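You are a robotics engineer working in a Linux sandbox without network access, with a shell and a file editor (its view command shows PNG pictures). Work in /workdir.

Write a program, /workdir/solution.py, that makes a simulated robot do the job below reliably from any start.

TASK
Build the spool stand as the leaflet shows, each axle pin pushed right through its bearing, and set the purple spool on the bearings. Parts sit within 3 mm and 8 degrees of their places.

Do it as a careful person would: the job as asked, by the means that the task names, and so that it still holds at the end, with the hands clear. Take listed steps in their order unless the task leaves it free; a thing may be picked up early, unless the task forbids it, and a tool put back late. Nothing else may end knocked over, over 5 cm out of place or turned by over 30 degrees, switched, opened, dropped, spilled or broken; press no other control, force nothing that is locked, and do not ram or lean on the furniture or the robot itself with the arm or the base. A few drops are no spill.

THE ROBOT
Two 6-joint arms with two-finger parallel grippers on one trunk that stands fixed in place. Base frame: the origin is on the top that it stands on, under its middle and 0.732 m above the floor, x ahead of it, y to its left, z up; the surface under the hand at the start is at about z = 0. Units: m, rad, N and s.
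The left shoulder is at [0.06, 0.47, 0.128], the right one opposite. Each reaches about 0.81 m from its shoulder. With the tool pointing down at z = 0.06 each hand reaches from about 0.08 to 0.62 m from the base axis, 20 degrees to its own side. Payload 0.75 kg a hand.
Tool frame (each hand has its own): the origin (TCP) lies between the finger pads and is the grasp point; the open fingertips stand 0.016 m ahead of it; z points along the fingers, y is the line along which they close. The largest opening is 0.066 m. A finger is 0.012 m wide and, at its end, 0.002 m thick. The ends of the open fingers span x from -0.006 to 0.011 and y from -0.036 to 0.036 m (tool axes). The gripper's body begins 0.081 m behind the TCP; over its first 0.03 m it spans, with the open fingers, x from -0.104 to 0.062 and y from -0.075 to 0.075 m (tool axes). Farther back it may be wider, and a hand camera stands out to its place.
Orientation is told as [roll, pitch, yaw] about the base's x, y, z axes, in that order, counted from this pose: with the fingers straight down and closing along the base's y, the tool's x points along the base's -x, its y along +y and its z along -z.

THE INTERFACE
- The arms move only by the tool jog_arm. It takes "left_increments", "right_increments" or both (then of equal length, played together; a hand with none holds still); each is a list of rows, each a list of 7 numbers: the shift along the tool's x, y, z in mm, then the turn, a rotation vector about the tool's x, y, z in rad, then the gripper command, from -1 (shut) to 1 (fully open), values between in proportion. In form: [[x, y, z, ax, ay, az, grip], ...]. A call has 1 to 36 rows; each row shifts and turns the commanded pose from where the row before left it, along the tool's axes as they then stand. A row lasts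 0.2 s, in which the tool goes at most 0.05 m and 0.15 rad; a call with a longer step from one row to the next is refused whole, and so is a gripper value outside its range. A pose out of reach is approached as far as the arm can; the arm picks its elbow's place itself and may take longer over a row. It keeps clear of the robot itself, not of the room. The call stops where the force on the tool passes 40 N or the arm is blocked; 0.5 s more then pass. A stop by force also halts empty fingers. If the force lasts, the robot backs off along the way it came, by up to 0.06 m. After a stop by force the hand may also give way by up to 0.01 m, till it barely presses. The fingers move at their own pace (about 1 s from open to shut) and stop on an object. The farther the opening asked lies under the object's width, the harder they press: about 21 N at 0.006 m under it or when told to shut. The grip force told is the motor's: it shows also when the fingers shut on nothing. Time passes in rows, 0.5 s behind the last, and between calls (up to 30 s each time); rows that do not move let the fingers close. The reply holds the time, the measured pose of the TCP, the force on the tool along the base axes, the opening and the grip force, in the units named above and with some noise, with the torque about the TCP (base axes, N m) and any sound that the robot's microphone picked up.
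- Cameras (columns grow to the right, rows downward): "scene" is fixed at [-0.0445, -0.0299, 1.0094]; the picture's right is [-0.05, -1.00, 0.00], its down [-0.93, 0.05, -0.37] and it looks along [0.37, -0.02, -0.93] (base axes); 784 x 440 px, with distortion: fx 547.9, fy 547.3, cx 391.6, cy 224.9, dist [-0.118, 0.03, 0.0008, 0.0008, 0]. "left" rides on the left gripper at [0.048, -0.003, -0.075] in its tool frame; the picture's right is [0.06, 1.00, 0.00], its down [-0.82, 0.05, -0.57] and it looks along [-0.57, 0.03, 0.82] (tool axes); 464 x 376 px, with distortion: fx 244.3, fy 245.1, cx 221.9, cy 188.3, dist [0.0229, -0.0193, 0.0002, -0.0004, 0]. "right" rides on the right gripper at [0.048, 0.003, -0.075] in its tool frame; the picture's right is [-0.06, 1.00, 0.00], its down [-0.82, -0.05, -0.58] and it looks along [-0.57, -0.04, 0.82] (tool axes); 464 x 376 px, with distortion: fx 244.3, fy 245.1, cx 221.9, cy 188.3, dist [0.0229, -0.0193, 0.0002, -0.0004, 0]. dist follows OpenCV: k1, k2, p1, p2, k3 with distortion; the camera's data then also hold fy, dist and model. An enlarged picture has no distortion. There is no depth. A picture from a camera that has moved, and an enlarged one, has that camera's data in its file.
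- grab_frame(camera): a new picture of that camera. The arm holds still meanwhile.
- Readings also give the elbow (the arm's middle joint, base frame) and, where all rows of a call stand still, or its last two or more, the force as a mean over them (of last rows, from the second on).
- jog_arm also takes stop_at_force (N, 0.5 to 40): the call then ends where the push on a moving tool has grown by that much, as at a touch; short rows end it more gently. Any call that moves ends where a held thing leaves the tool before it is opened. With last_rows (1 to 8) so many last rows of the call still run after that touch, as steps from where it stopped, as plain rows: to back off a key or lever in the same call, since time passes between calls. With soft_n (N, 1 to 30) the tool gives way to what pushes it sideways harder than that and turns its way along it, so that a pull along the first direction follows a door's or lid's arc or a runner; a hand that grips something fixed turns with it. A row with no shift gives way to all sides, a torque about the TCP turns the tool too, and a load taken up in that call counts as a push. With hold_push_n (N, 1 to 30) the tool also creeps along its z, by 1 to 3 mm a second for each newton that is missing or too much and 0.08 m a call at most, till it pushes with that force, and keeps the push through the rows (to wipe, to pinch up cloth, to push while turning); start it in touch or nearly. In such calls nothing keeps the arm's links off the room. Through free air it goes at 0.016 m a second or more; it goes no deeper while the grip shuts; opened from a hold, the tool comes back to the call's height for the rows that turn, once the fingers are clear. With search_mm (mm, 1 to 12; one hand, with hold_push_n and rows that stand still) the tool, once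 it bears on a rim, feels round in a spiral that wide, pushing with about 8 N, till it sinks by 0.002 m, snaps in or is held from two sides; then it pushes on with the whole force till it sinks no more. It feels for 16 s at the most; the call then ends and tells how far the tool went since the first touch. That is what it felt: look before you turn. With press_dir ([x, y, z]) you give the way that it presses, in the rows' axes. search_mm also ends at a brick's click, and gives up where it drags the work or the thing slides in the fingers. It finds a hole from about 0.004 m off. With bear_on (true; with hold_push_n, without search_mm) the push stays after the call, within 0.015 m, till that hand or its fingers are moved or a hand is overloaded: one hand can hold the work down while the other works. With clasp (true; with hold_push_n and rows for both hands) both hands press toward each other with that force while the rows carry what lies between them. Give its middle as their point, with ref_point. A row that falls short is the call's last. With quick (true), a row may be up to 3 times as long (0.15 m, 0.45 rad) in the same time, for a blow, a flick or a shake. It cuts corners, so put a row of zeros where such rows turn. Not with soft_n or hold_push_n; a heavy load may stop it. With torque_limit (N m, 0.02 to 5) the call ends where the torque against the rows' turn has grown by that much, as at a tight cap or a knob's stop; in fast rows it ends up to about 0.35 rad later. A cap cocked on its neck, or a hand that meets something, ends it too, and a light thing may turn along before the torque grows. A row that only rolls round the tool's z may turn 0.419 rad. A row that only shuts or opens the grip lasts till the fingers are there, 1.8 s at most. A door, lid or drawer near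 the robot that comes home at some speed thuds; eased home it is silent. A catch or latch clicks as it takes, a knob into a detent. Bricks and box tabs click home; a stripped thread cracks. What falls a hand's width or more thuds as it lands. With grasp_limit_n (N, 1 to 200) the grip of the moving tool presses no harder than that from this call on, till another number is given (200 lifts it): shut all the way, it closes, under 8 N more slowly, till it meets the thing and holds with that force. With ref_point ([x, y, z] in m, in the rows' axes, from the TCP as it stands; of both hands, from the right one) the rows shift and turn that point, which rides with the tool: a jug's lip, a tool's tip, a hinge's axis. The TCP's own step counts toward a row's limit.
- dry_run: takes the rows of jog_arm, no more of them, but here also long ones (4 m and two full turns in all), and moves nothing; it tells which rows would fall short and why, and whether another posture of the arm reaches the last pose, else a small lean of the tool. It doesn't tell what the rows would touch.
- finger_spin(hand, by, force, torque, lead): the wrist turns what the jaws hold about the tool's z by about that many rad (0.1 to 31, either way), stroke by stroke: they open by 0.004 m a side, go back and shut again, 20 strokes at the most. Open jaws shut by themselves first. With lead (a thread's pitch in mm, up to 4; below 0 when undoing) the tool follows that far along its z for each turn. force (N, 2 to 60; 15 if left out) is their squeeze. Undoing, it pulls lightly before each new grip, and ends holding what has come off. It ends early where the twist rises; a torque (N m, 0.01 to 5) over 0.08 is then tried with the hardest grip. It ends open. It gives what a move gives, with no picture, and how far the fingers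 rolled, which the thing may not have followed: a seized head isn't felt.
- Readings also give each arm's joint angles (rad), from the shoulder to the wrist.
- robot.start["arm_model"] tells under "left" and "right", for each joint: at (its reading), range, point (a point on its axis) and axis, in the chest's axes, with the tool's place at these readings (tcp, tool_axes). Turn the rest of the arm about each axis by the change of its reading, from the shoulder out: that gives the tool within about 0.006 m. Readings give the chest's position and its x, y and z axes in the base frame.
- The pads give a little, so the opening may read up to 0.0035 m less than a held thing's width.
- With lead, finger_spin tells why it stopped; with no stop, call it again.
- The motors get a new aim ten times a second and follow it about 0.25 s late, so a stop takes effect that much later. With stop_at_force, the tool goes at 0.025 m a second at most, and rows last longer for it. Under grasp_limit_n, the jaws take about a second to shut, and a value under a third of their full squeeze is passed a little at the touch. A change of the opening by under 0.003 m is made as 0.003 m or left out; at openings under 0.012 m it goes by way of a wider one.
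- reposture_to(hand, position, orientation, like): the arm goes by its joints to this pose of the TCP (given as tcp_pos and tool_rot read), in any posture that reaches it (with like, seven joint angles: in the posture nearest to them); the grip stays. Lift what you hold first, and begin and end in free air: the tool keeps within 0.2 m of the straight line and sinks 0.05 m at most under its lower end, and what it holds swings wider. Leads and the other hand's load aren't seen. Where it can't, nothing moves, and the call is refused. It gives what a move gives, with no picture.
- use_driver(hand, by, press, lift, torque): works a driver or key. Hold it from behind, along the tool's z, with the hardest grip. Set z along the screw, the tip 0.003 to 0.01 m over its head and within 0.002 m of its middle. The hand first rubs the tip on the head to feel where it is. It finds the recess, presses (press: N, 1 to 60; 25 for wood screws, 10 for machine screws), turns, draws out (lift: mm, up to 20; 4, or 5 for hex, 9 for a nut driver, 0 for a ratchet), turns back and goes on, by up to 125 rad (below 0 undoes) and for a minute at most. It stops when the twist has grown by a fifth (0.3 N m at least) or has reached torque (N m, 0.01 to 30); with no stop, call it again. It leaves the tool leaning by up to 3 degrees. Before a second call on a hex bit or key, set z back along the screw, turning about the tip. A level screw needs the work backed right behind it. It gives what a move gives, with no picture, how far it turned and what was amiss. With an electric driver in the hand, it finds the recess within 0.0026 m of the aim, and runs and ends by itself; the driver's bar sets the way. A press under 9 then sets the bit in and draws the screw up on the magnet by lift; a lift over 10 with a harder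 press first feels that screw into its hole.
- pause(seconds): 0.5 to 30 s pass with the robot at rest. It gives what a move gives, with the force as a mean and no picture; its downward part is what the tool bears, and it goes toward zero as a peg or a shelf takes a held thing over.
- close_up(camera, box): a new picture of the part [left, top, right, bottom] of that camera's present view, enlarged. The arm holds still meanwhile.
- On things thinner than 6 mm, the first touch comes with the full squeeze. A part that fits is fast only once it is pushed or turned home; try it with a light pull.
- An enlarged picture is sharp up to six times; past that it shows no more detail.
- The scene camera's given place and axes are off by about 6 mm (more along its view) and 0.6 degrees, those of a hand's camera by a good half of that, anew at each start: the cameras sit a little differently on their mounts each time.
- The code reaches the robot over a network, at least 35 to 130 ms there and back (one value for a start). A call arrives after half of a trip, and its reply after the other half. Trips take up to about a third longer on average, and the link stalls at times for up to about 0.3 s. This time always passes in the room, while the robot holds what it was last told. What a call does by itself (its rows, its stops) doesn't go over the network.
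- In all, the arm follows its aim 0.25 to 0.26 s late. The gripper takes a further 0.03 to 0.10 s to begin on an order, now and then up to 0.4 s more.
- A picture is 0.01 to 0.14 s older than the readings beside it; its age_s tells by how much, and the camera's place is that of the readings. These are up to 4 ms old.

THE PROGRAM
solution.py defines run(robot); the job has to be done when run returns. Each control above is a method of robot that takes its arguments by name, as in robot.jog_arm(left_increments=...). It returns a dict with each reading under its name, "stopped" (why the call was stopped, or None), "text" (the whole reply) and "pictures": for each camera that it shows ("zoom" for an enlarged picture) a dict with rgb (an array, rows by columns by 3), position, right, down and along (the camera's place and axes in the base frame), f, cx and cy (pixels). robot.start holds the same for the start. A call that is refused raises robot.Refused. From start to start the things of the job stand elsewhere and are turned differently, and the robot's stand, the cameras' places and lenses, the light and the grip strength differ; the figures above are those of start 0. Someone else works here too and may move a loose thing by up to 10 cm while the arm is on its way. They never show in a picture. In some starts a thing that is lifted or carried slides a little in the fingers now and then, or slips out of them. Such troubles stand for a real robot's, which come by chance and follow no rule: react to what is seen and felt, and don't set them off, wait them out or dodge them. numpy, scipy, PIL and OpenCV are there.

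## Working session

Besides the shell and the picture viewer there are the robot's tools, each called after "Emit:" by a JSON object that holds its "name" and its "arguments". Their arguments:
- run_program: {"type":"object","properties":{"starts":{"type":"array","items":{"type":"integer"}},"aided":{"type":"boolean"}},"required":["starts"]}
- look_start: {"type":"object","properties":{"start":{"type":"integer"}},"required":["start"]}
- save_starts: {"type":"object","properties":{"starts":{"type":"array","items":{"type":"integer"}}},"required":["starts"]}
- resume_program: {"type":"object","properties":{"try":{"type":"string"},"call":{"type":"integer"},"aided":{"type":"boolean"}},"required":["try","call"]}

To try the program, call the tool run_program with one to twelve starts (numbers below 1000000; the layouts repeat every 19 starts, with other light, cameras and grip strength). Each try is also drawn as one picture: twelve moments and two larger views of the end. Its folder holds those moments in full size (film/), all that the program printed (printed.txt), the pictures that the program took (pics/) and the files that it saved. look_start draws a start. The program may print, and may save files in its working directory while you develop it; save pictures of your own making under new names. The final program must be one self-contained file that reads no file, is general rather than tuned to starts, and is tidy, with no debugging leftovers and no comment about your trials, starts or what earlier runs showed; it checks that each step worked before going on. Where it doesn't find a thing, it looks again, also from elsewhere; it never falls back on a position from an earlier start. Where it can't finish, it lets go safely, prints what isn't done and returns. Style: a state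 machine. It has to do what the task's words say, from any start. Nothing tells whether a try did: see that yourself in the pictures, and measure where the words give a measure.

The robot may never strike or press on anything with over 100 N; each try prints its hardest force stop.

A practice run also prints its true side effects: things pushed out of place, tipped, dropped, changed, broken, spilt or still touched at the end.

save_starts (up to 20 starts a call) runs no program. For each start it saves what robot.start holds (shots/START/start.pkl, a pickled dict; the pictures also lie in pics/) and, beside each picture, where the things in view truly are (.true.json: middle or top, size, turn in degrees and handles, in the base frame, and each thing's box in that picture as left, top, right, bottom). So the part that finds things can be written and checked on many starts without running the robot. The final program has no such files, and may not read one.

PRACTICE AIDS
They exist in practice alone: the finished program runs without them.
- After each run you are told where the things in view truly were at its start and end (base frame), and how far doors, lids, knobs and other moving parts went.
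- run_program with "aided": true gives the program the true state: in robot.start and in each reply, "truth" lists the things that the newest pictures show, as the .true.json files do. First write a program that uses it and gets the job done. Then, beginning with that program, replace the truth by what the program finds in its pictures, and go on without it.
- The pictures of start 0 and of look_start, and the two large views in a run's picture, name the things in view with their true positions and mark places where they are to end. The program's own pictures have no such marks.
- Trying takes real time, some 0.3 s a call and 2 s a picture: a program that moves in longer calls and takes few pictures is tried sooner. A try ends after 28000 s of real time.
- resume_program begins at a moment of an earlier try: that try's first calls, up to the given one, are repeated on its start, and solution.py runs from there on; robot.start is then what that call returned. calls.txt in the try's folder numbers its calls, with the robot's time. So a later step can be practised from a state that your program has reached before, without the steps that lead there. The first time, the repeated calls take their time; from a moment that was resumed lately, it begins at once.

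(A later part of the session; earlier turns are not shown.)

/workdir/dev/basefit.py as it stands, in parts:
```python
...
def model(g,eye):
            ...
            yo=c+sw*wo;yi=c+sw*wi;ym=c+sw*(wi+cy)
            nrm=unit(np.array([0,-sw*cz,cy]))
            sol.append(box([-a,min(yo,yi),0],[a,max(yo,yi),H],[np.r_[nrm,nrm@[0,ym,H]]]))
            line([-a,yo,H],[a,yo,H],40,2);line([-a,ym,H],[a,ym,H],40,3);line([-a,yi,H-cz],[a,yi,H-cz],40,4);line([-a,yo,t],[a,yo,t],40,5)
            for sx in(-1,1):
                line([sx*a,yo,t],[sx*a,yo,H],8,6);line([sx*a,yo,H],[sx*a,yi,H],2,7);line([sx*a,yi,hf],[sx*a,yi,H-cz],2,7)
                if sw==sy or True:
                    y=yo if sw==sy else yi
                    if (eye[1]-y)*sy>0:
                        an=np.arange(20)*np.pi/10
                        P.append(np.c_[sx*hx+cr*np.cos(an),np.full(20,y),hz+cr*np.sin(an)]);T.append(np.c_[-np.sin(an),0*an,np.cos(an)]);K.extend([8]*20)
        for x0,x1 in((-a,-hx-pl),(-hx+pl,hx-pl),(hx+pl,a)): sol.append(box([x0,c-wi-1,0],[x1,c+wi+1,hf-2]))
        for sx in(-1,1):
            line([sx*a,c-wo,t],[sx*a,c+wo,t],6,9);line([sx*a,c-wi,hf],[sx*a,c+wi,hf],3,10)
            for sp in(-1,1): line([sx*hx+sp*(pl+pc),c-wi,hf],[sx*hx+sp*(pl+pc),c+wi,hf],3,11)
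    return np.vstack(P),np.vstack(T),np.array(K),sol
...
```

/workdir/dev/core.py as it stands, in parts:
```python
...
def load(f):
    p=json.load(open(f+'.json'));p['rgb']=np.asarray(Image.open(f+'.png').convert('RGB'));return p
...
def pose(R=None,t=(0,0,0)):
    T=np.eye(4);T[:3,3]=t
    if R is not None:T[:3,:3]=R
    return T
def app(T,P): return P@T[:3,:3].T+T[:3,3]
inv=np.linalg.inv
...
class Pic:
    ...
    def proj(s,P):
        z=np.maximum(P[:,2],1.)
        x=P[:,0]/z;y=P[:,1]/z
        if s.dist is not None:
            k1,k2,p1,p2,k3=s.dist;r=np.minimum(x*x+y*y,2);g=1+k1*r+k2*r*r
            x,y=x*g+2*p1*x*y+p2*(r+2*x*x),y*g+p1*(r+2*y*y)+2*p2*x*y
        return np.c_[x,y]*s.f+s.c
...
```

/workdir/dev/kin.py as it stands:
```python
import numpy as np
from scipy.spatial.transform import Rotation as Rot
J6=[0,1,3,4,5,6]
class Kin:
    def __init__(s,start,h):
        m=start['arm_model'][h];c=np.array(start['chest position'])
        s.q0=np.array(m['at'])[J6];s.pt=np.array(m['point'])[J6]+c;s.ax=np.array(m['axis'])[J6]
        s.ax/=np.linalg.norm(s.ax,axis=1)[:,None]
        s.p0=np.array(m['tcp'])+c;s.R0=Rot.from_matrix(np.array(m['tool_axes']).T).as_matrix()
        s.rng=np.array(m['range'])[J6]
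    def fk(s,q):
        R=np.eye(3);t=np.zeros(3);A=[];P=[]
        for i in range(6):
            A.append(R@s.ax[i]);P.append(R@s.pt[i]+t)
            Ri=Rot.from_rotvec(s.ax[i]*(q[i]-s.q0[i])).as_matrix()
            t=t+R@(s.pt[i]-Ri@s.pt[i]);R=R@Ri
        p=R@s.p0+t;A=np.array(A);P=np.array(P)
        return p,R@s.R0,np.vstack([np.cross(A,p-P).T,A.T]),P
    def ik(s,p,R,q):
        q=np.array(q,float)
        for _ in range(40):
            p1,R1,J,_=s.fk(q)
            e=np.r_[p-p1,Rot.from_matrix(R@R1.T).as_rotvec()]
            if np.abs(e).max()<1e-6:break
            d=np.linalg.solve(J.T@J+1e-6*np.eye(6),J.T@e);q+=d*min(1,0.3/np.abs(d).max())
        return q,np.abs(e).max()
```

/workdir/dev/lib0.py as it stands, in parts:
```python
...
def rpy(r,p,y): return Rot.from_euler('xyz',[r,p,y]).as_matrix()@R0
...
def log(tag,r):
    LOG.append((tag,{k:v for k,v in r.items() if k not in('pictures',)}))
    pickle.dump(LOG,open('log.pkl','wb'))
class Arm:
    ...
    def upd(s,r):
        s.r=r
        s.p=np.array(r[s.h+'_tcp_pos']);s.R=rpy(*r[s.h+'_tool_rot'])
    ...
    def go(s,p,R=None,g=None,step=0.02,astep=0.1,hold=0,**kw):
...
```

View /tmp/a.png

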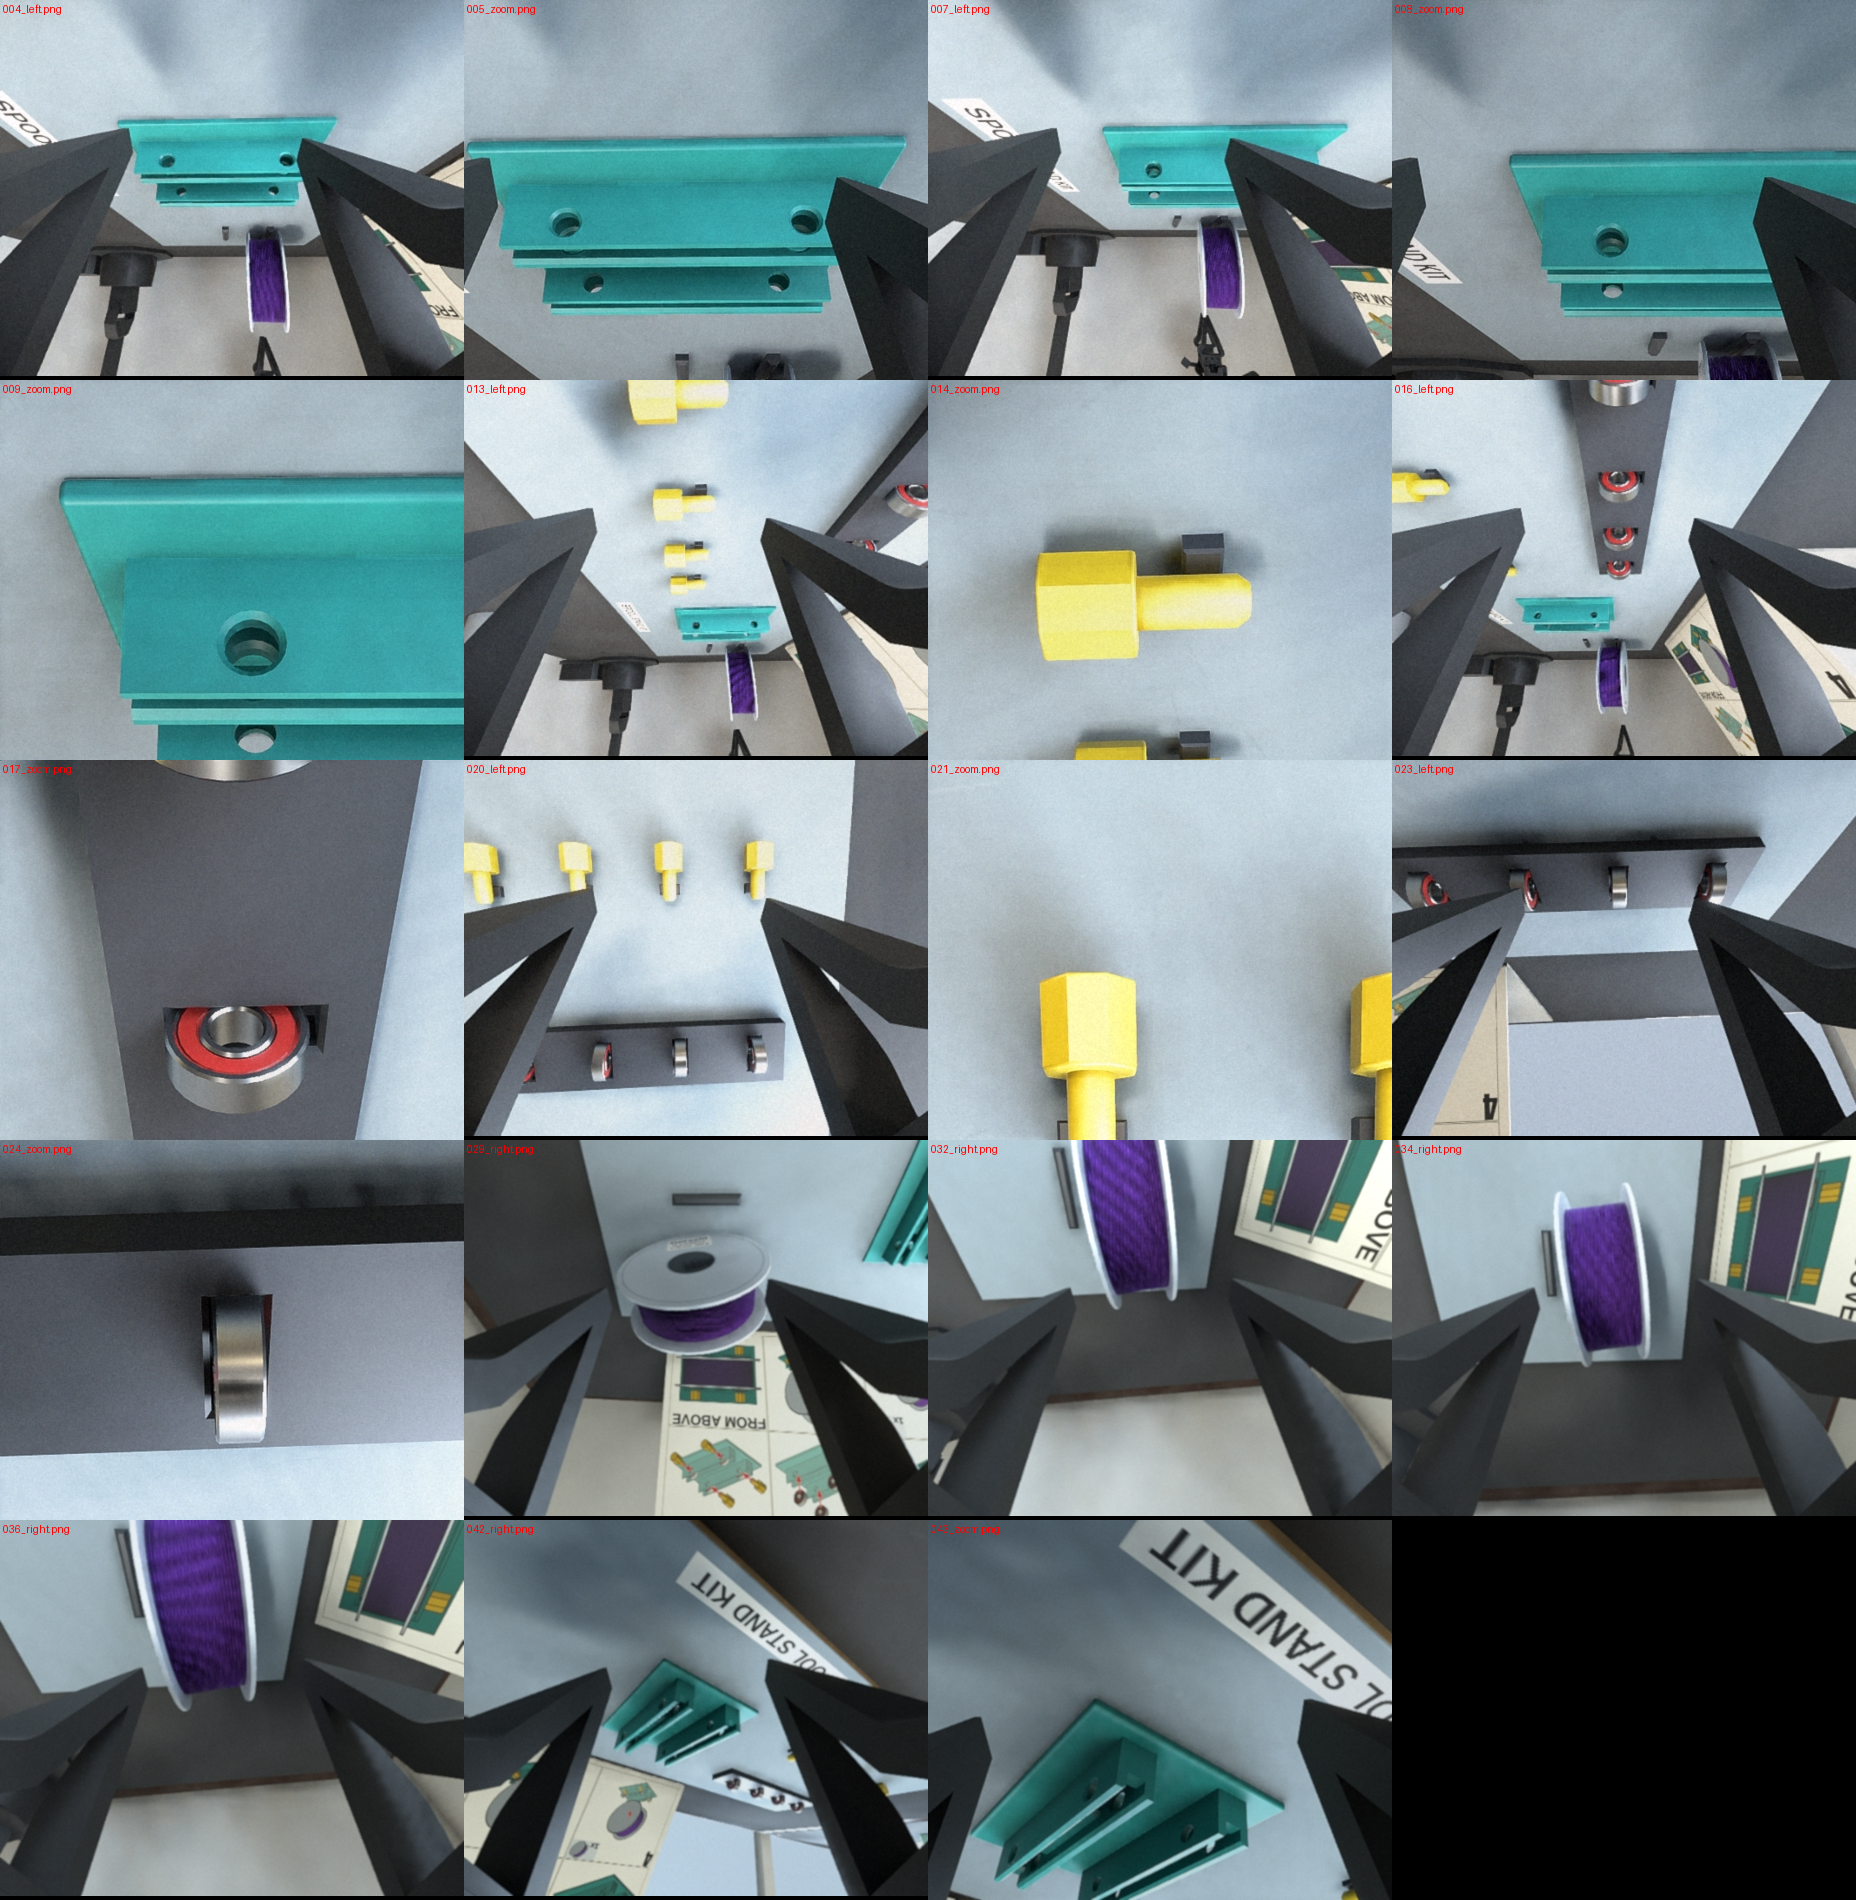

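```bash
cd /workdir; sed -i 's/if (eye\[1\]-y)\*sy>0:/if (eye[1]-sy*(31.8 if sw==sy else 20))*sy>0:/' dev/basefit.py; export OMP_NUM_THREADS=1; time python3 dev/basefit.py
```

```text
{'t': 4.35, 'r': 0.93, 'a': 55.3, 'yc': 23.66, 'wo': 8.03, 'wi': 3.83, 'cy': 1.44, 'cz': 1.54, 'hf': 19.45, 'pl': 11.4, 'pc': 1.62, 'hx': 36.17, 'hz': 17.9, 'cr': 5.0, 'H': 25.94, 'Lx': 62.0, 'Ly': 48.12} 0.4288115280792165
{'t': 4.18, 'r': 1.2, 'a': 55.12, 'yc': 23.61, 'wo': 8.01, 'wi': 3.83, 'cy': 1.46, 'cz': 1.53, 'hf': 19.0, 'pl': 11.4, 'pc': 1.64, 'hx': 36.1, 'hz': 17.87, 'cr': 5.08, 'H': 25.71, 'Lx': 62.0, 'Ly': 48.15} 0.29520995749557516
{'t': 4.27, 'r': 1.82, 'a': 54.94, 'yc': 23.52, 'wo': 7.97, 'wi': 3.81, 'cy': 1.46, 'cz': 1.5, 'hf': 18.95, 'pl': 11.4, 'pc': 1.61, 'hx': 35.98, 'hz': 17.97, 'cr': 5.11, 'H': 25.72, 'Lx': 62.0, 'Ly': 48.2} 0.26264228436230014
{'t': 4.28, 'r': 1.75, 'a': 54.96, 'yc': 23.53, 'wo': 7.98, 'wi': 3.82, 'cy': 1.45, 'cz': 1.51, 'hf': 18.98, 'pl': 11.4, 'pc': 1.61, 'hx': 35.99, 'hz': 17.99, 'cr': 5.12, 'H': 25.72, 'Lx': 62.0, 'Ly': 48.19} 0.2538275635181084
{'t': 4.21, 'r': 1.57, 'a': 54.96, 'yc': 23.55, 'wo': 7.98, 'wi': 3.82, 'cy': 1.45, 'cz': 1.51, 'hf': 18.95, 'pl': 11.4, 'pc': 1.61, 'hx': 35.99, 'hz': 17.94, 'cr': 5.12, 'H': 25.68, 'Lx': 62.0, 'Ly': 48.14} 0.22938282545828675
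{'t': 4.2, 'r': 1.55, 'a': 54.97, 'yc': 23.53, 'wo': 7.97, 'wi': 3.82, 'cy': 1.46, 'cz': 1.5, 'hf': 18.93, 'pl': 11.4, 'pc': 1.62, 'hx': 35.99, 'hz': 17.95, 'cr': 5.13, 'H': 25.68, 'Lx': 62.0, 'Ly': 48.11} 0.21762081878647466
{'t': 4.19, 'r': 1.54, 'a': 54.97, 'yc': 23.53, 'wo': 7.97, 'wi': 3.81, 'cy': 1.46, 'cz': 1.5, 'hf': 18.92, 'pl': 11.4, 'pc': 1.62, 'hx': 35.99, 'hz': 17.94, 'cr': 5.13, 'H': 25.68, 'Lx': 62.0, 'Ly': 48.11} 0.21635087522620344
{'t': 4.19, 'r': 1.54, 'a': 54.97, 'yc': 23.53, 'wo': 7.97, 'wi': 3.81, 'cy': 1.46, 'cz': 1.5, 'hf': 18.92, 'pl': 11.4, 'pc': 1.62, 'hx': 35.99, 'hz': 17.94, 'cr': 5.13, 'H': 25.68, 'Lx': 62.0, 'Ly': 48.11} 0.2154671320063884
{0: (1384, 0.22), 1: (314, 0.21), 2: (2503, 0.18), 3: (2479, 0.22), 4: (2273, 0.26), 5: (1146, 0.17), 6: (466, 0.19), 7: (318, 0.26), 8: (671, 0.36), 9: (43, 0.19), 10: (108, 0.28), 11: (251, 0.17)}
[201.6  24.9 174.6] [ 1.725 -2.336 -3.168] [ 2.747  2.193 -4.859]
[313.7  21.5 187.9] [ 1.515 -2.123 -2.633] [-0.313  0.657 -6.889]
[311.9  50.  164.5] [ 1.526 -2.247 -2.967] [ 4.133 -5.881 -1.872]
[311.7 111.9 126.9] [ 1.41  -2.656 -3.495] [ 3.92  -5.835 -2.276]
[279.1 113.  123.1] [ 1.335 -2.781 -3.668] [ 4.232 -5.715 -2.245]
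[281.2  12.9 184. ] [ 2.071 -1.957 -3.254] [-4.965 -0.572 -4.377]
[282.4  57.6 160.4] [ 1.716 -2.18  -3.917] [-7.546 -1.418 -6.512]
[281.9  73.1 140. ] [ 1.942 -2.087 -4.105] [-7.722 -1.86  -6.375]
[312.3 190.9 102.6] [ 1.507 -2.462 -3.796] [ 3.382 -6.139 -2.036]
[278.8 190.   79. ] [ 1.281 -2.555 -3.917] [ 2.289 -6.36  -1.53 ]
[267.9  25.  173.3] [ 2.24  -2.429 -2.961] [ 1.966  1.326 -4.435]
[229.8  45.8 124. ] [ 1.773 -2.084 -3.544] [ 2.585  2.454 -4.825]
real	2m11.883s
user	2m10.608s
sys	0m1.909s
```

View /tmp/a.png

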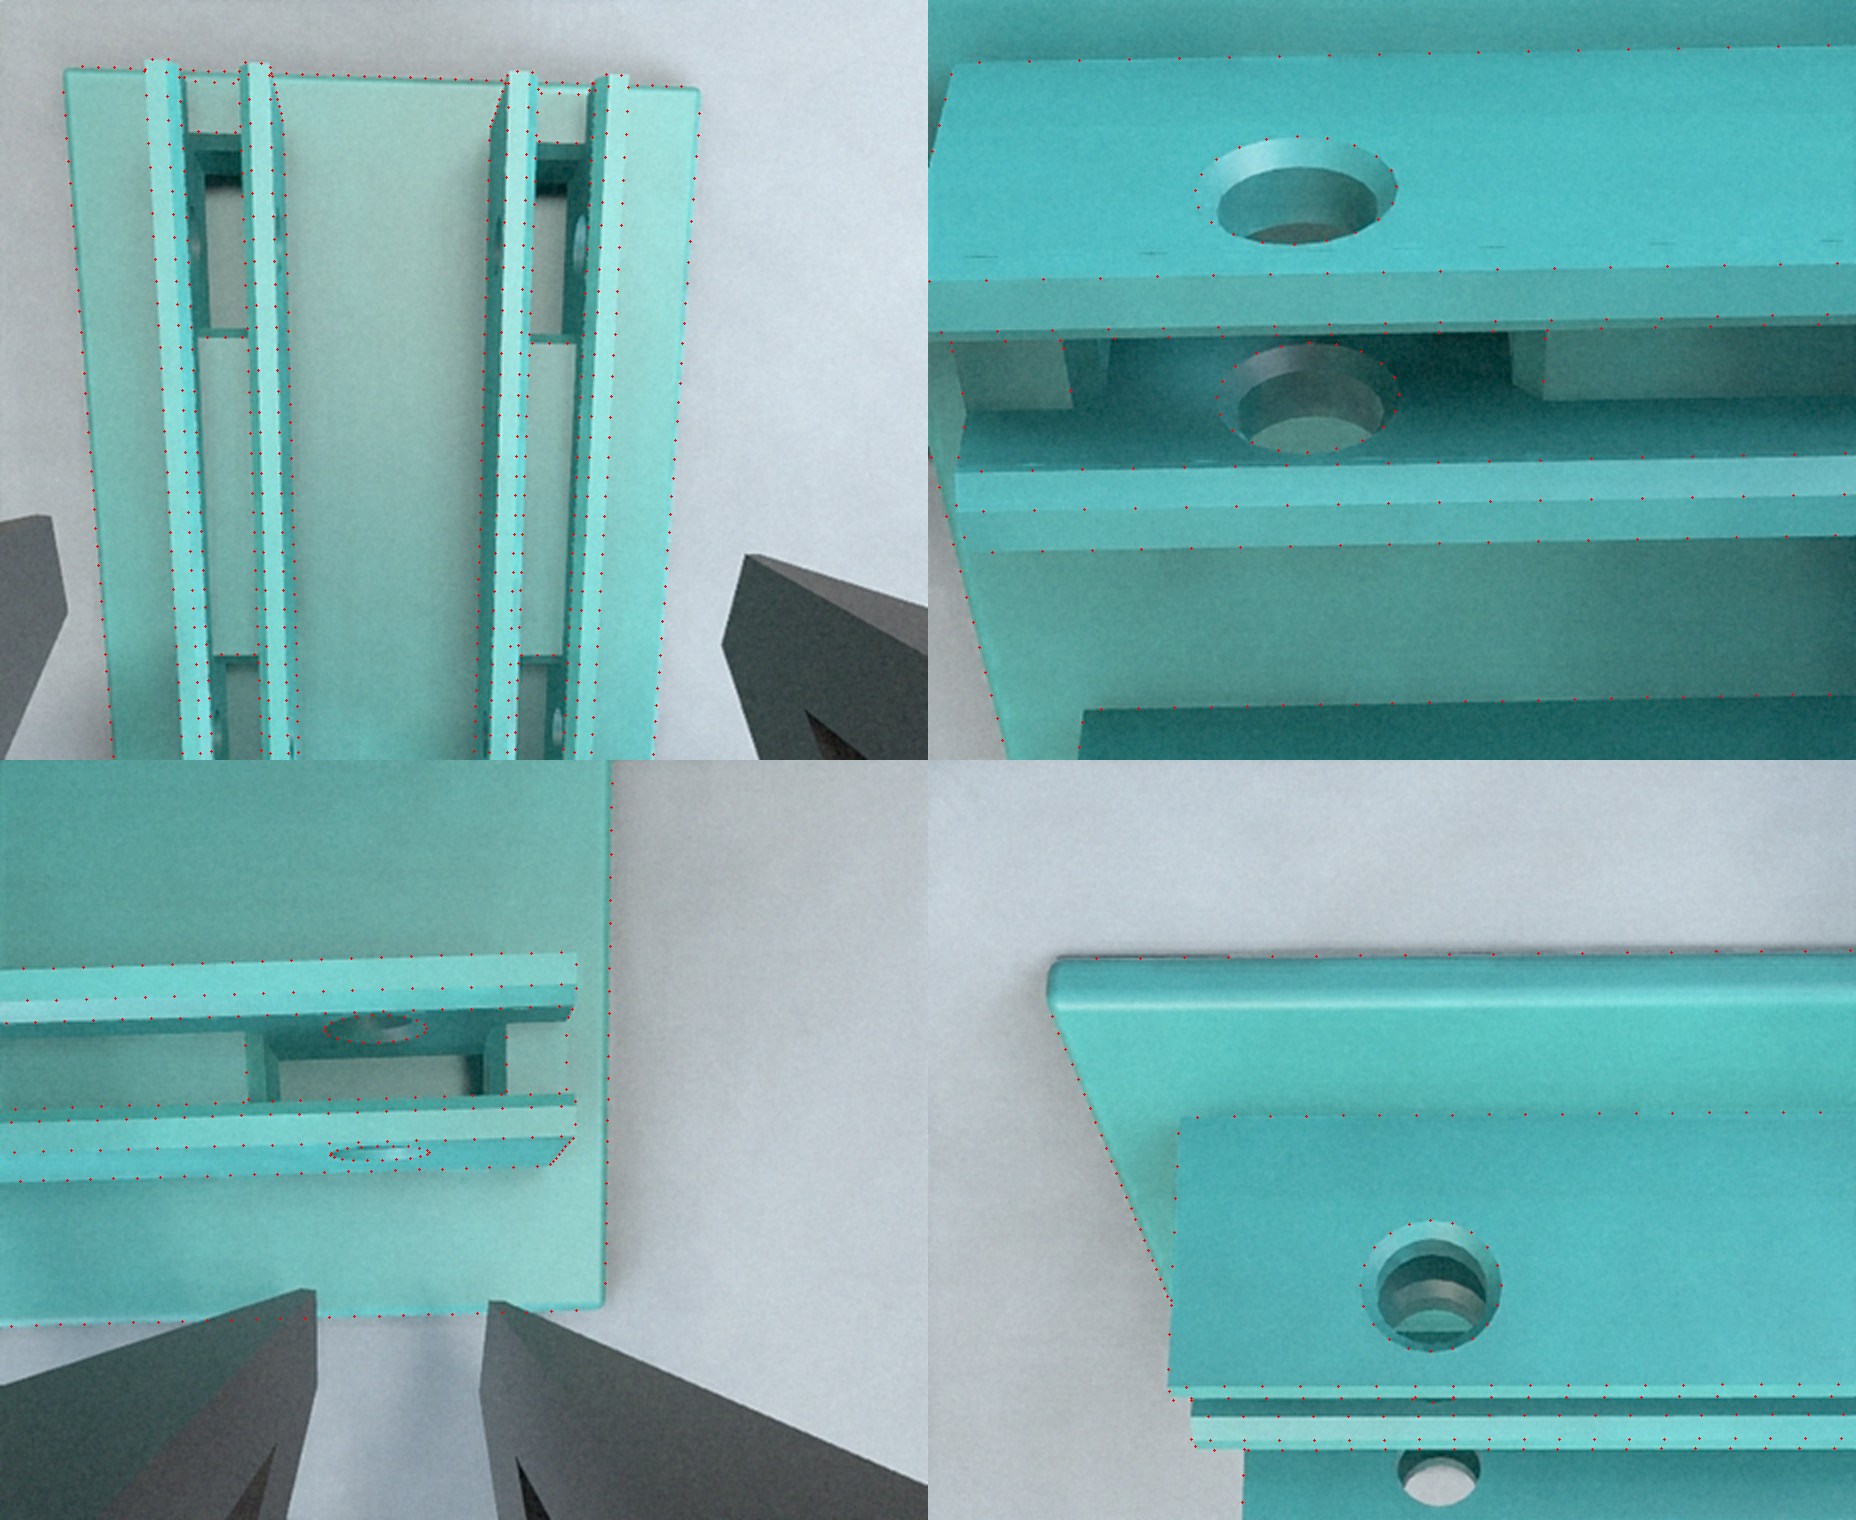

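```bash
cd /workdir; export OMP_NUM_THREADS=1; cat > /tmp/t.py <<'E'
import sys;sys.path.insert(0,'dev')
from core import *
import pickle
from lib0 import rpy
st=pickle.load(open('shots/0/start.pkl','rb'))
Tt=pose(rpy(*st['left_tool_rot']),np.array(st['left_tcp_pos'])*1e3)
M=inv(Tt)@Pic(st['pictures']['left']).T;print(M)
d='runs/004_start0/pics/'
a=Pic(load(d+'080_zoom'));b=Pic(load(d+'057_zoom'))
ob={'C':[(303,530),(503,542),(38,515),(759,555)],'A':[(316,532),(490,541),(51,517),(745,554)],'B':[(317,625),(480,632),(68,610),(722,645)]}
for k,o in ob.items():
    def res(x):
        out=[]
        for (pic,w,s),u in zip(((a,16.5,-1),(a,16.5,1),(b,65.9,-1),(b,65.9,1)),o):
            out.append(pic.proj(app(inv(M),np.array([[x[0],x[1]+s*(w/2+x[3]),x[2]]])))[0]-((np.array(u)+.5)/2-.5))
        return np.concatenate(out)
    r=least_squares(res,[0,0,16,0]);print(k,r.x,r.fun)
ims=[(255*(Pic(load(f)).rgb/255.)**.5).astype('u1') for f in(d+'079_left',d+'056_left')]
Image.fromarray(cv2.resize(np.hstack(ims)[100:],None,fx=2,fy=2,interpolation=cv2.INTER_CUBIC)).save('/tmp/a.png')
E
python3 /tmp/t.py
```

```text
[[  0.0584  -0.8167  -0.5741  48.3546]
 [  0.9983   0.0491   0.0317  -2.7068]
 [  0.0023  -0.5749   0.8182 -74.2149]
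 [  0.       0.       0.       1.    ]]
C [11.9454 -2.7583 13.8649  1.2362] [-0.1639 -0.0081 -0.145  -0.3817  0.1584  0.0566  0.1505  0.3352]
A [11.8364 -2.7982 14.003   0.0143] [-0.3244 -0.3911 -0.3503 -0.      0.3577 -0.304   0.3164  0.7076]
B [ 2.1121 -2.7497 13.8817 -0.0554] [-0.0409 -0.6253 -0.0863  0.2123  0.0597  0.2502  0.0674  0.164 ]
```

View /tmp/a.png

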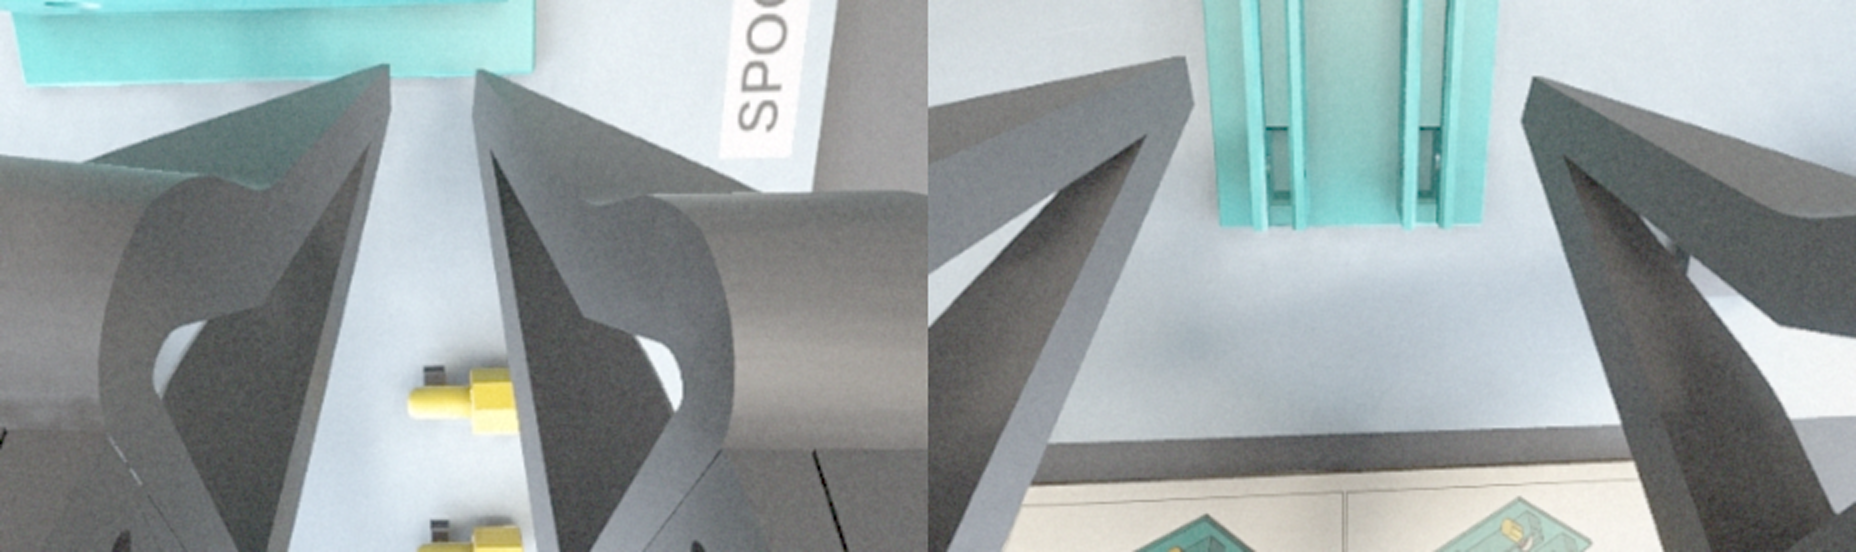

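```bash
cd /workdir; cat dev/lib0.py dev/kin.py - > solution.py <<'E'
def run(robot):
    import io,contextlib
    rng=np.random.default_rng(1)
    B=[t for t in robot.start['truth'] if t['name']=='stand base'][0]['centre']
    print(B)
    L=Arm(robot,'left');R=Arm(robot,'right')
    for a,pos in((R,[0.3,-0.35,0.26]),(L,[0.3,0.3,0.2])):
        r=robot.reposture_to(hand=a.h,position=pos,orientation=[0,0,0]);a.upd(r);a.cp=np.array(pos);a.cR=rpy(0,0,0);log(('rep',a.h,a.cp,a.cR),r);print(r['text'][:200])
    for a,sg,z0 in((L,1,0.10),(R,-1,0.20)):
        K=Kin(robot.start,a.h);n=0
        while n<16:
            yaw=[0,sg*np.pi/2,-sg*np.pi/2,0][n//4]+rng.normal()*.1
            lean=rng.uniform(0,0.45)
            Rr=Rot.from_rotvec([-sg*lean,0,0]).as_matrix()@rpy(0,0,yaw) if n//4 in(1,2) else rpy(0,rng.uniform(-.4,.4),yaw)
            p=np.array([B[0],B[1],z0])+rng.uniform(-1,1,3)*[.04,.04,.0]+[0,sg*.03,rng.uniform(0,.03)]
            if n>=14: p[1]+=sg*.15
            q,e=K.ik(p,Rr,np.array(a.r[a.h+'_joint angles'])[J6])
            if e>1e-4 or q[2]<0.6: continue
            n+=1
            with contextlib.redirect_stdout(io.StringIO()):
                a.go(p,Rr,step=.03,astep=.14)
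                r=robot.grab_frame(camera=a.h);log(('pic',a.h,r['pictures'][a.h]),r)
                if n==1:
                    r=robot.close_up(camera=a.h,box=[100,80,340,240]);log(('zoom',a.h,r['pictures']['zoom']),r)
                if n%2==0:
                    a.go(p+rng.normal(size=3)*.012)
                    r=robot.grab_frame(camera=a.h);log(('pic',a.h,r['pictures'][a.h]),r)
        a.go([0.3,sg*0.35,0.25],rpy(0,0,0))
E
```

```text
(no output)
```

Emit:
{"name": "run_program", "arguments": {"starts": [3,6,8,9], "aided": true}}

```text
start 3: the program ran to its end; ended at 65 s after 102 calls; force stops 0; side effects: none; picture: runs/006_start3/film.png
truly, at the start (base frame, m): ball bearing middle [0.284, 0.315, 0.02], turned 0.0 degrees; axle pin middle [0.171, 0.315, 0.017], turned -90.0 degrees; ball bearing middle [0.284, 0.267, 0.02], turned 0.0 degrees; axle pin middle [0.171, 0.263, 0.017], turned -90.0 degrees; ball bearing middle [0.284, 0.219, 0.02], turned 0.0 degrees; axle pin middle [0.171, 0.211, 0.017], turned -90.0 degrees; ball bearing middle [0.284, 0.171, 0.02], turned 0.0 degrees; axle pin middle [0.171, 0.159, 0.017], turned -90.0 degrees; small filament spool middle [0.227, -0.233, 0.079], turned 8.0 degrees; stand base middle [0.215, 0.025, 0.022], turned -90.0 degrees; stand kit board middle [0.225, 0.025, 0.009], turned -90.0 degrees; spool stand leaflet middle [0.489, 0.025, 0.133], turned -90.0 degrees
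truly, at the end (base frame, m): axle pin middle [0.171, 0.315, 0.017], turned -90.0 degrees; axle pin middle [0.171, 0.263, 0.017], turned -90.0 degrees; axle pin middle [0.171, 0.211, 0.017], turned -90.0 degrees; ball bearing middle [0.284, 0.171, 0.02], turned 0.0 degrees; axle pin middle [0.171, 0.159, 0.017], turned -90.0 degrees; small filament spool middle [0.227, -0.233, 0.079], turned 8.0 degrees; stand base middle [0.215, 0.025, 0.022], turned -90.0 degrees; stand kit board middle [0.225, 0.025, 0.009], turned -90.0 degrees; spool stand leaflet middle [0.489, 0.025, 0.133], turned -90.0 degrees
[0.215, 0.025, 0.022]
t: 2.2
left_tcp_pos: [0.2957, 0.3849, 0.2833]
left_tool_rot: [0.0, 0.009, 0.0]
left_wrist_force: [-1.6, -0.9, 0.6]
left_ft_torque: [0.1, 0.04, 0.03]
left_width: 0.066
left_grasp_force: 0.1
left_joint 
t: 3.2
left_tcp_pos: [0.3005, 0.3021, 0.201]
left_tool_rot: [-0.003, 0.0, 0.002]
left_wrist_force: [2.2, 0.5, 6.0]
left_ft_torque: [0.2, 0.26, -0.05]
left_width: 0.066
left_grasp_force: 0.0
left_joint
left cmd [0.3  0.35 0.25] err mm [ -75.4 -242.4 -168.4] deg [-28.8888  32.5682 124.96  ] F [5.9, -11.2, -4.3] w 0.066 None [] t 33.1 1.04
right cmd [ 0.3  -0.35  0.25] err mm [-95.6 365.2 -11.2] deg [  48.775    46.632  -103.2371] F [6.3, 14.8, -1.0] w 0.066 None [] t 64.7 0.91

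start 6: the program ran to its end; ended at 75 s after 102 calls; force stops 0; side effects: none; picture: runs/006_start6/film.png
truly, at the start (base frame, m): ball bearing middle [0.333, 0.265, 0.02], turned 0.0 degrees; axle pin middle [0.221, 0.265, 0.017], turned -90.0 degrees; ball bearing middle [0.333, 0.217, 0.02], turned 0.0 degrees; axle pin middle [0.221, 0.213, 0.017], turned -90.0 degrees; ball bearing middle [0.333, 0.169, 0.02], turned 0.0 degrees; axle pin middle [0.221, 0.161, 0.017], turned -90.0 degrees; ball bearing middle [0.334, 0.121, 0.02], turned 0.0 degrees; axle pin middle [0.221, 0.109, 0.017], turned -90.0 degrees; small filament spool middle [0.313, -0.169, 0.079], turned 165.0 degrees; stand base middle [0.265, -0.025, 0.022], turned -90.0 degrees; stand kit board middle [0.275, -0.025, 0.009], turned -90.0 degrees; spool stand leaflet middle [0.538, -0.01, 0.133], turned -90.0 degrees
truly, at the end (base frame, m): ball bearing middle [0.333, 0.265, 0.02], turned 0.0 degrees; axle pin middle [0.221, 0.265, 0.017], turned -90.0 degrees; ball bearing middle [0.333, 0.217, 0.02], turned 0.0 degrees; axle pin middle [0.221, 0.161, 0.017], turned -90.0 degrees; ball bearing middle [0.334, 0.121, 0.02], turned 0.0 degrees; axle pin middle [0.221, 0.109, 0.017], turned -90.0 degrees; small filament spool middle [0.313, -0.169, 0.079], turned 165.0 degrees; stand base middle [0.265, -0.025, 0.022], turned -90.0 degrees; stand kit board middle [0.275, -0.025, 0.009], turned -90.0 degrees; spool stand leaflet middle [0.538, -0.01, 0.133], turned -90.0 degrees
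[0.265, -0.025, 0.022]
t: 2.2
left_tcp_pos: [0.3328, 0.2534, 0.282]
left_tool_rot: [0.003, 0.009, -0.002]
left_wrist_force: [0.3, -0.1, 0.0]
left_ft_torque: [0.0, -0.11, 0.06]
left_width: 0.066
left_grasp_force: 0.1
left_jo
t: 3.5
left_tcp_pos: [0.3004, 0.298, 0.1922]
left_tool_rot: [0.016, 0.023, 0.0]
left_wrist_force: [9.2, -8.3, 4.0]
left_ft_torque: [0.09, 0.33, 0.06]
left_width: 0.066
left_grasp_force: 0.0
left_joint
left cmd [0.3  0.35 0.25] err mm [ -37.  -297.7 -168. ] deg [-28.2848  30.6383 123.0757] F [1.3, -1.1, -9.8] w 0.066 None [] t 34.5 1.29
right cmd [ 0.3  -0.35  0.25] err mm [ 1.2  2.3 -6.2] deg [-0.9184  1.7179  0.1283] F [10.9, 6.4, 6.3] w 0.066 None [] t 75.1 2.12

start 8: the program ran to its end; ended at 76 s after 102 calls; force stops 0; side effects: none; picture: runs/006_start8/film.png
truly, at the start (base frame, m): ball bearing middle [0.284, 0.265, 0.02], turned 0.0 degrees; axle pin middle [0.171, 0.265, 0.017], turned -90.0 degrees; ball bearing middle [0.284, 0.217, 0.02], turned 0.0 degrees; axle pin middle [0.171, 0.213, 0.017], turned -90.0 degrees; ball bearing middle [0.284, 0.169, 0.02], turned 0.0 degrees; axle pin middle [0.171, 0.161, 0.017], turned -90.0 degrees; ball bearing middle [0.284, 0.121, 0.02], turned 0.0 degrees; axle pin middle [0.171, 0.109, 0.017], turned -90.0 degrees; small filament spool middle [0.23, -0.191, 0.079], turned 61.0 degrees; spool stand leaflet middle [0.491, 0.016, 0.133], turned -89.0 degrees; stand base middle [0.215, -0.025, 0.022], turned -90.0 degrees; stand kit board middle [0.225, -0.025, 0.009], turned -90.0 degrees
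truly, at the end (base frame, m): axle pin middle [0.171, 0.265, 0.017], turned -90.0 degrees; axle pin middle [0.171, 0.213, 0.017], turned -90.0 degrees; ball bearing middle [0.284, 0.169, 0.02], turned 0.0 degrees; axle pin middle [0.171, 0.161, 0.017], turned -90.0 degrees; ball bearing middle [0.284, 0.121, 0.02], turned 0.0 degrees; axle pin middle [0.171, 0.109, 0.017], turned -90.0 degrees; small filament spool middle [0.23, -0.191, 0.079], turned 61.0 degrees; stand base middle [0.215, -0.025, 0.022], turned -90.0 degrees; stand kit board middle [0.225, -0.025, 0.009], turned -90.0 degrees; spool stand leaflet middle [0.491, 0.016, 0.133], turned -89.0 degrees
[0.215, -0.025, 0.022]
t: 2.3
left_tcp_pos: [0.335, 0.3509, 0.299]
left_tool_rot: [0.003, 0.009, 0.0]
left_wrist_force: [4.7, -2.9, 4.9]
left_ft_torque: [0.16, 0.27, 0.03]
left_width: 0.066
left_grasp_force: 0.1
left_joint 
t: 3.5
left_tcp_pos: [0.302, 0.3003, 0.194]
left_tool_rot: [0.015, 0.021, 0.003]
left_wrist_force: [11.5, -6.9, 4.8]
left_ft_torque: [0.2, 0.16, -0.04]
left_width: 0.066
left_grasp_force: 0.0
left_joi
left cmd [0.3  0.35 0.25] err mm [ -80.9 -290.8 -169.1] deg [-28.6663  31.0847 117.7257] F [8.3, -12.3, -5.4] w 0.066 None [] t 34.9 1.12
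right cmd [ 0.3  -0.35  0.25] err mm [ 0.3  3.8 -6.8] deg [-0.6875  1.4324  0.0086] F [9.6, 6.7, 4.7] w 0.066 None [] t 76.1 2.15

start 9: the program ran to its end; ended at 84 s after 102 calls; force stops 0; side effects: none; picture: runs/006_start9/film.png
truly, at the start (base frame, m): ball bearing middle [0.333, 0.265, 0.02], turned 0.0 degrees; axle pin middle [0.221, 0.265, 0.017], turned -90.0 degrees; ball bearing middle [0.333, 0.217, 0.02], turned 0.0 degrees; axle pin middle [0.221, 0.213, 0.017], turned -90.0 degrees; ball bearing middle [0.333, 0.169, 0.02], turned 0.0 degrees; axle pin middle [0.221, 0.161, 0.017], turned -90.0 degrees; ball bearing middle [0.334, 0.121, 0.02], turned 0.0 degrees; axle pin middle [0.221, 0.109, 0.017], turned -90.0 degrees; small filament spool middle [0.289, -0.156, 0.079], turned 85.0 degrees; stand base middle [0.265, -0.025, 0.022], turned -90.0 degrees; stand kit board middle [0.275, -0.025, 0.009], turned -90.0 degrees; spool stand leaflet middle [0.542, -0.017, 0.133], turned -91.0 degrees
truly, at the end (base frame, m): ball bearing middle [0.333, 0.265, 0.02], turned 0.0 degrees; axle pin middle [0.221, 0.265, 0.017], turned -90.0 degrees; ball bearing middle [0.333, 0.217, 0.02], turned 0.0 degrees; axle pin middle [0.221, 0.213, 0.017], turned -90.0 degrees; ball bearing middle [0.333, 0.169, 0.02], turned 0.0 degrees; axle pin middle [0.221, 0.161, 0.017], turned -90.0 degrees; ball bearing middle [0.334, 0.121, 0.02], turned 0.0 degrees; axle pin middle [0.221, 0.109, 0.017], turned -90.0 degrees; small filament spool middle [0.289, -0.156, 0.079], turned 85.0 degrees; stand base middle [0.265, -0.025, 0.022], turned -90.0 degrees; stand kit board middle [0.275, -0.025, 0.009], turned -90.0 degrees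; spool stand leaflet middle [0.542, -0.017, 0.133], turned -91.0 degrees
[0.265, -0.025, 0.022]
t: 1.9
left_tcp_pos: [0.3385, 0.2459, 0.2226]
left_tool_rot: [0.007, 0.009, -0.001]
left_wrist_force: [0.3, -1.9, -0.6]
left_ft_torque: [0.02, -0.11, 0.06]
left_width: 0.066
left_grasp_force: 0.1
left
t: 3.1
left_tcp_pos: [0.3009, 0.298, 0.1929]
left_tool_rot: [0.016, 0.021, 0.0]
left_wrist_force: [10.9, -8.5, 4.7]
left_ft_torque: [0.09, 0.26, 0.06]
left_width: 0.066
left_grasp_force: 0.1
left_join
left cmd [0.3  0.35 0.25] err mm [ -35.7 -296.5 -171.6] deg [-29.426   30.6191 123.0744] F [4.3, -5.3, -7.9] w 0.066 None [] t 38.4 1.16
right cmd [ 0.3  -0.35  0.25] err mm [ 1.8  3.6 -6.1] deg [-1.0355  1.7162  0.3019] F [10.4, 6.6, 6.3] w 0.066 None [] t 83.8 2.24
```

```bash
cd /workdir; cat > /tmp/t.py <<'E'
import sys;sys.path.insert(0,'dev')
from kin import *;from lib0 import rpy
import pickle,re
for s in (3,9):
  st=pickle.load(open(f'shots/{s}/start.pkl','rb'));Ks={h:Kin(st,h) for h in('left','right')}
  log=pickle.load(open(f'runs/006_start{s}/log.pkl','rb'));n=0
  for i,(t,r) in enumerate(log):
    if t[0] not in('go','rep'):continue
    h=t[1];K=Ks[h]
    q=np.array(r[h+'_joint angles'])[J6];p,R,J,P=K.fk(q)
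    qm,_=K.ik(np.array(r[h+'_tcp_pos']),rpy(*r[h+'_tool_rot']),q)
    qc,_=K.ik(t[2],t[3],q)
    if r['stopped'] and n<3: print(i,h,t[2],np.round(qm,2),'e',np.round((qc-qm)*1e3,1),r['stopped']);n+=1
E
python3 /tmp/t.py
```

```text
(no output)
```

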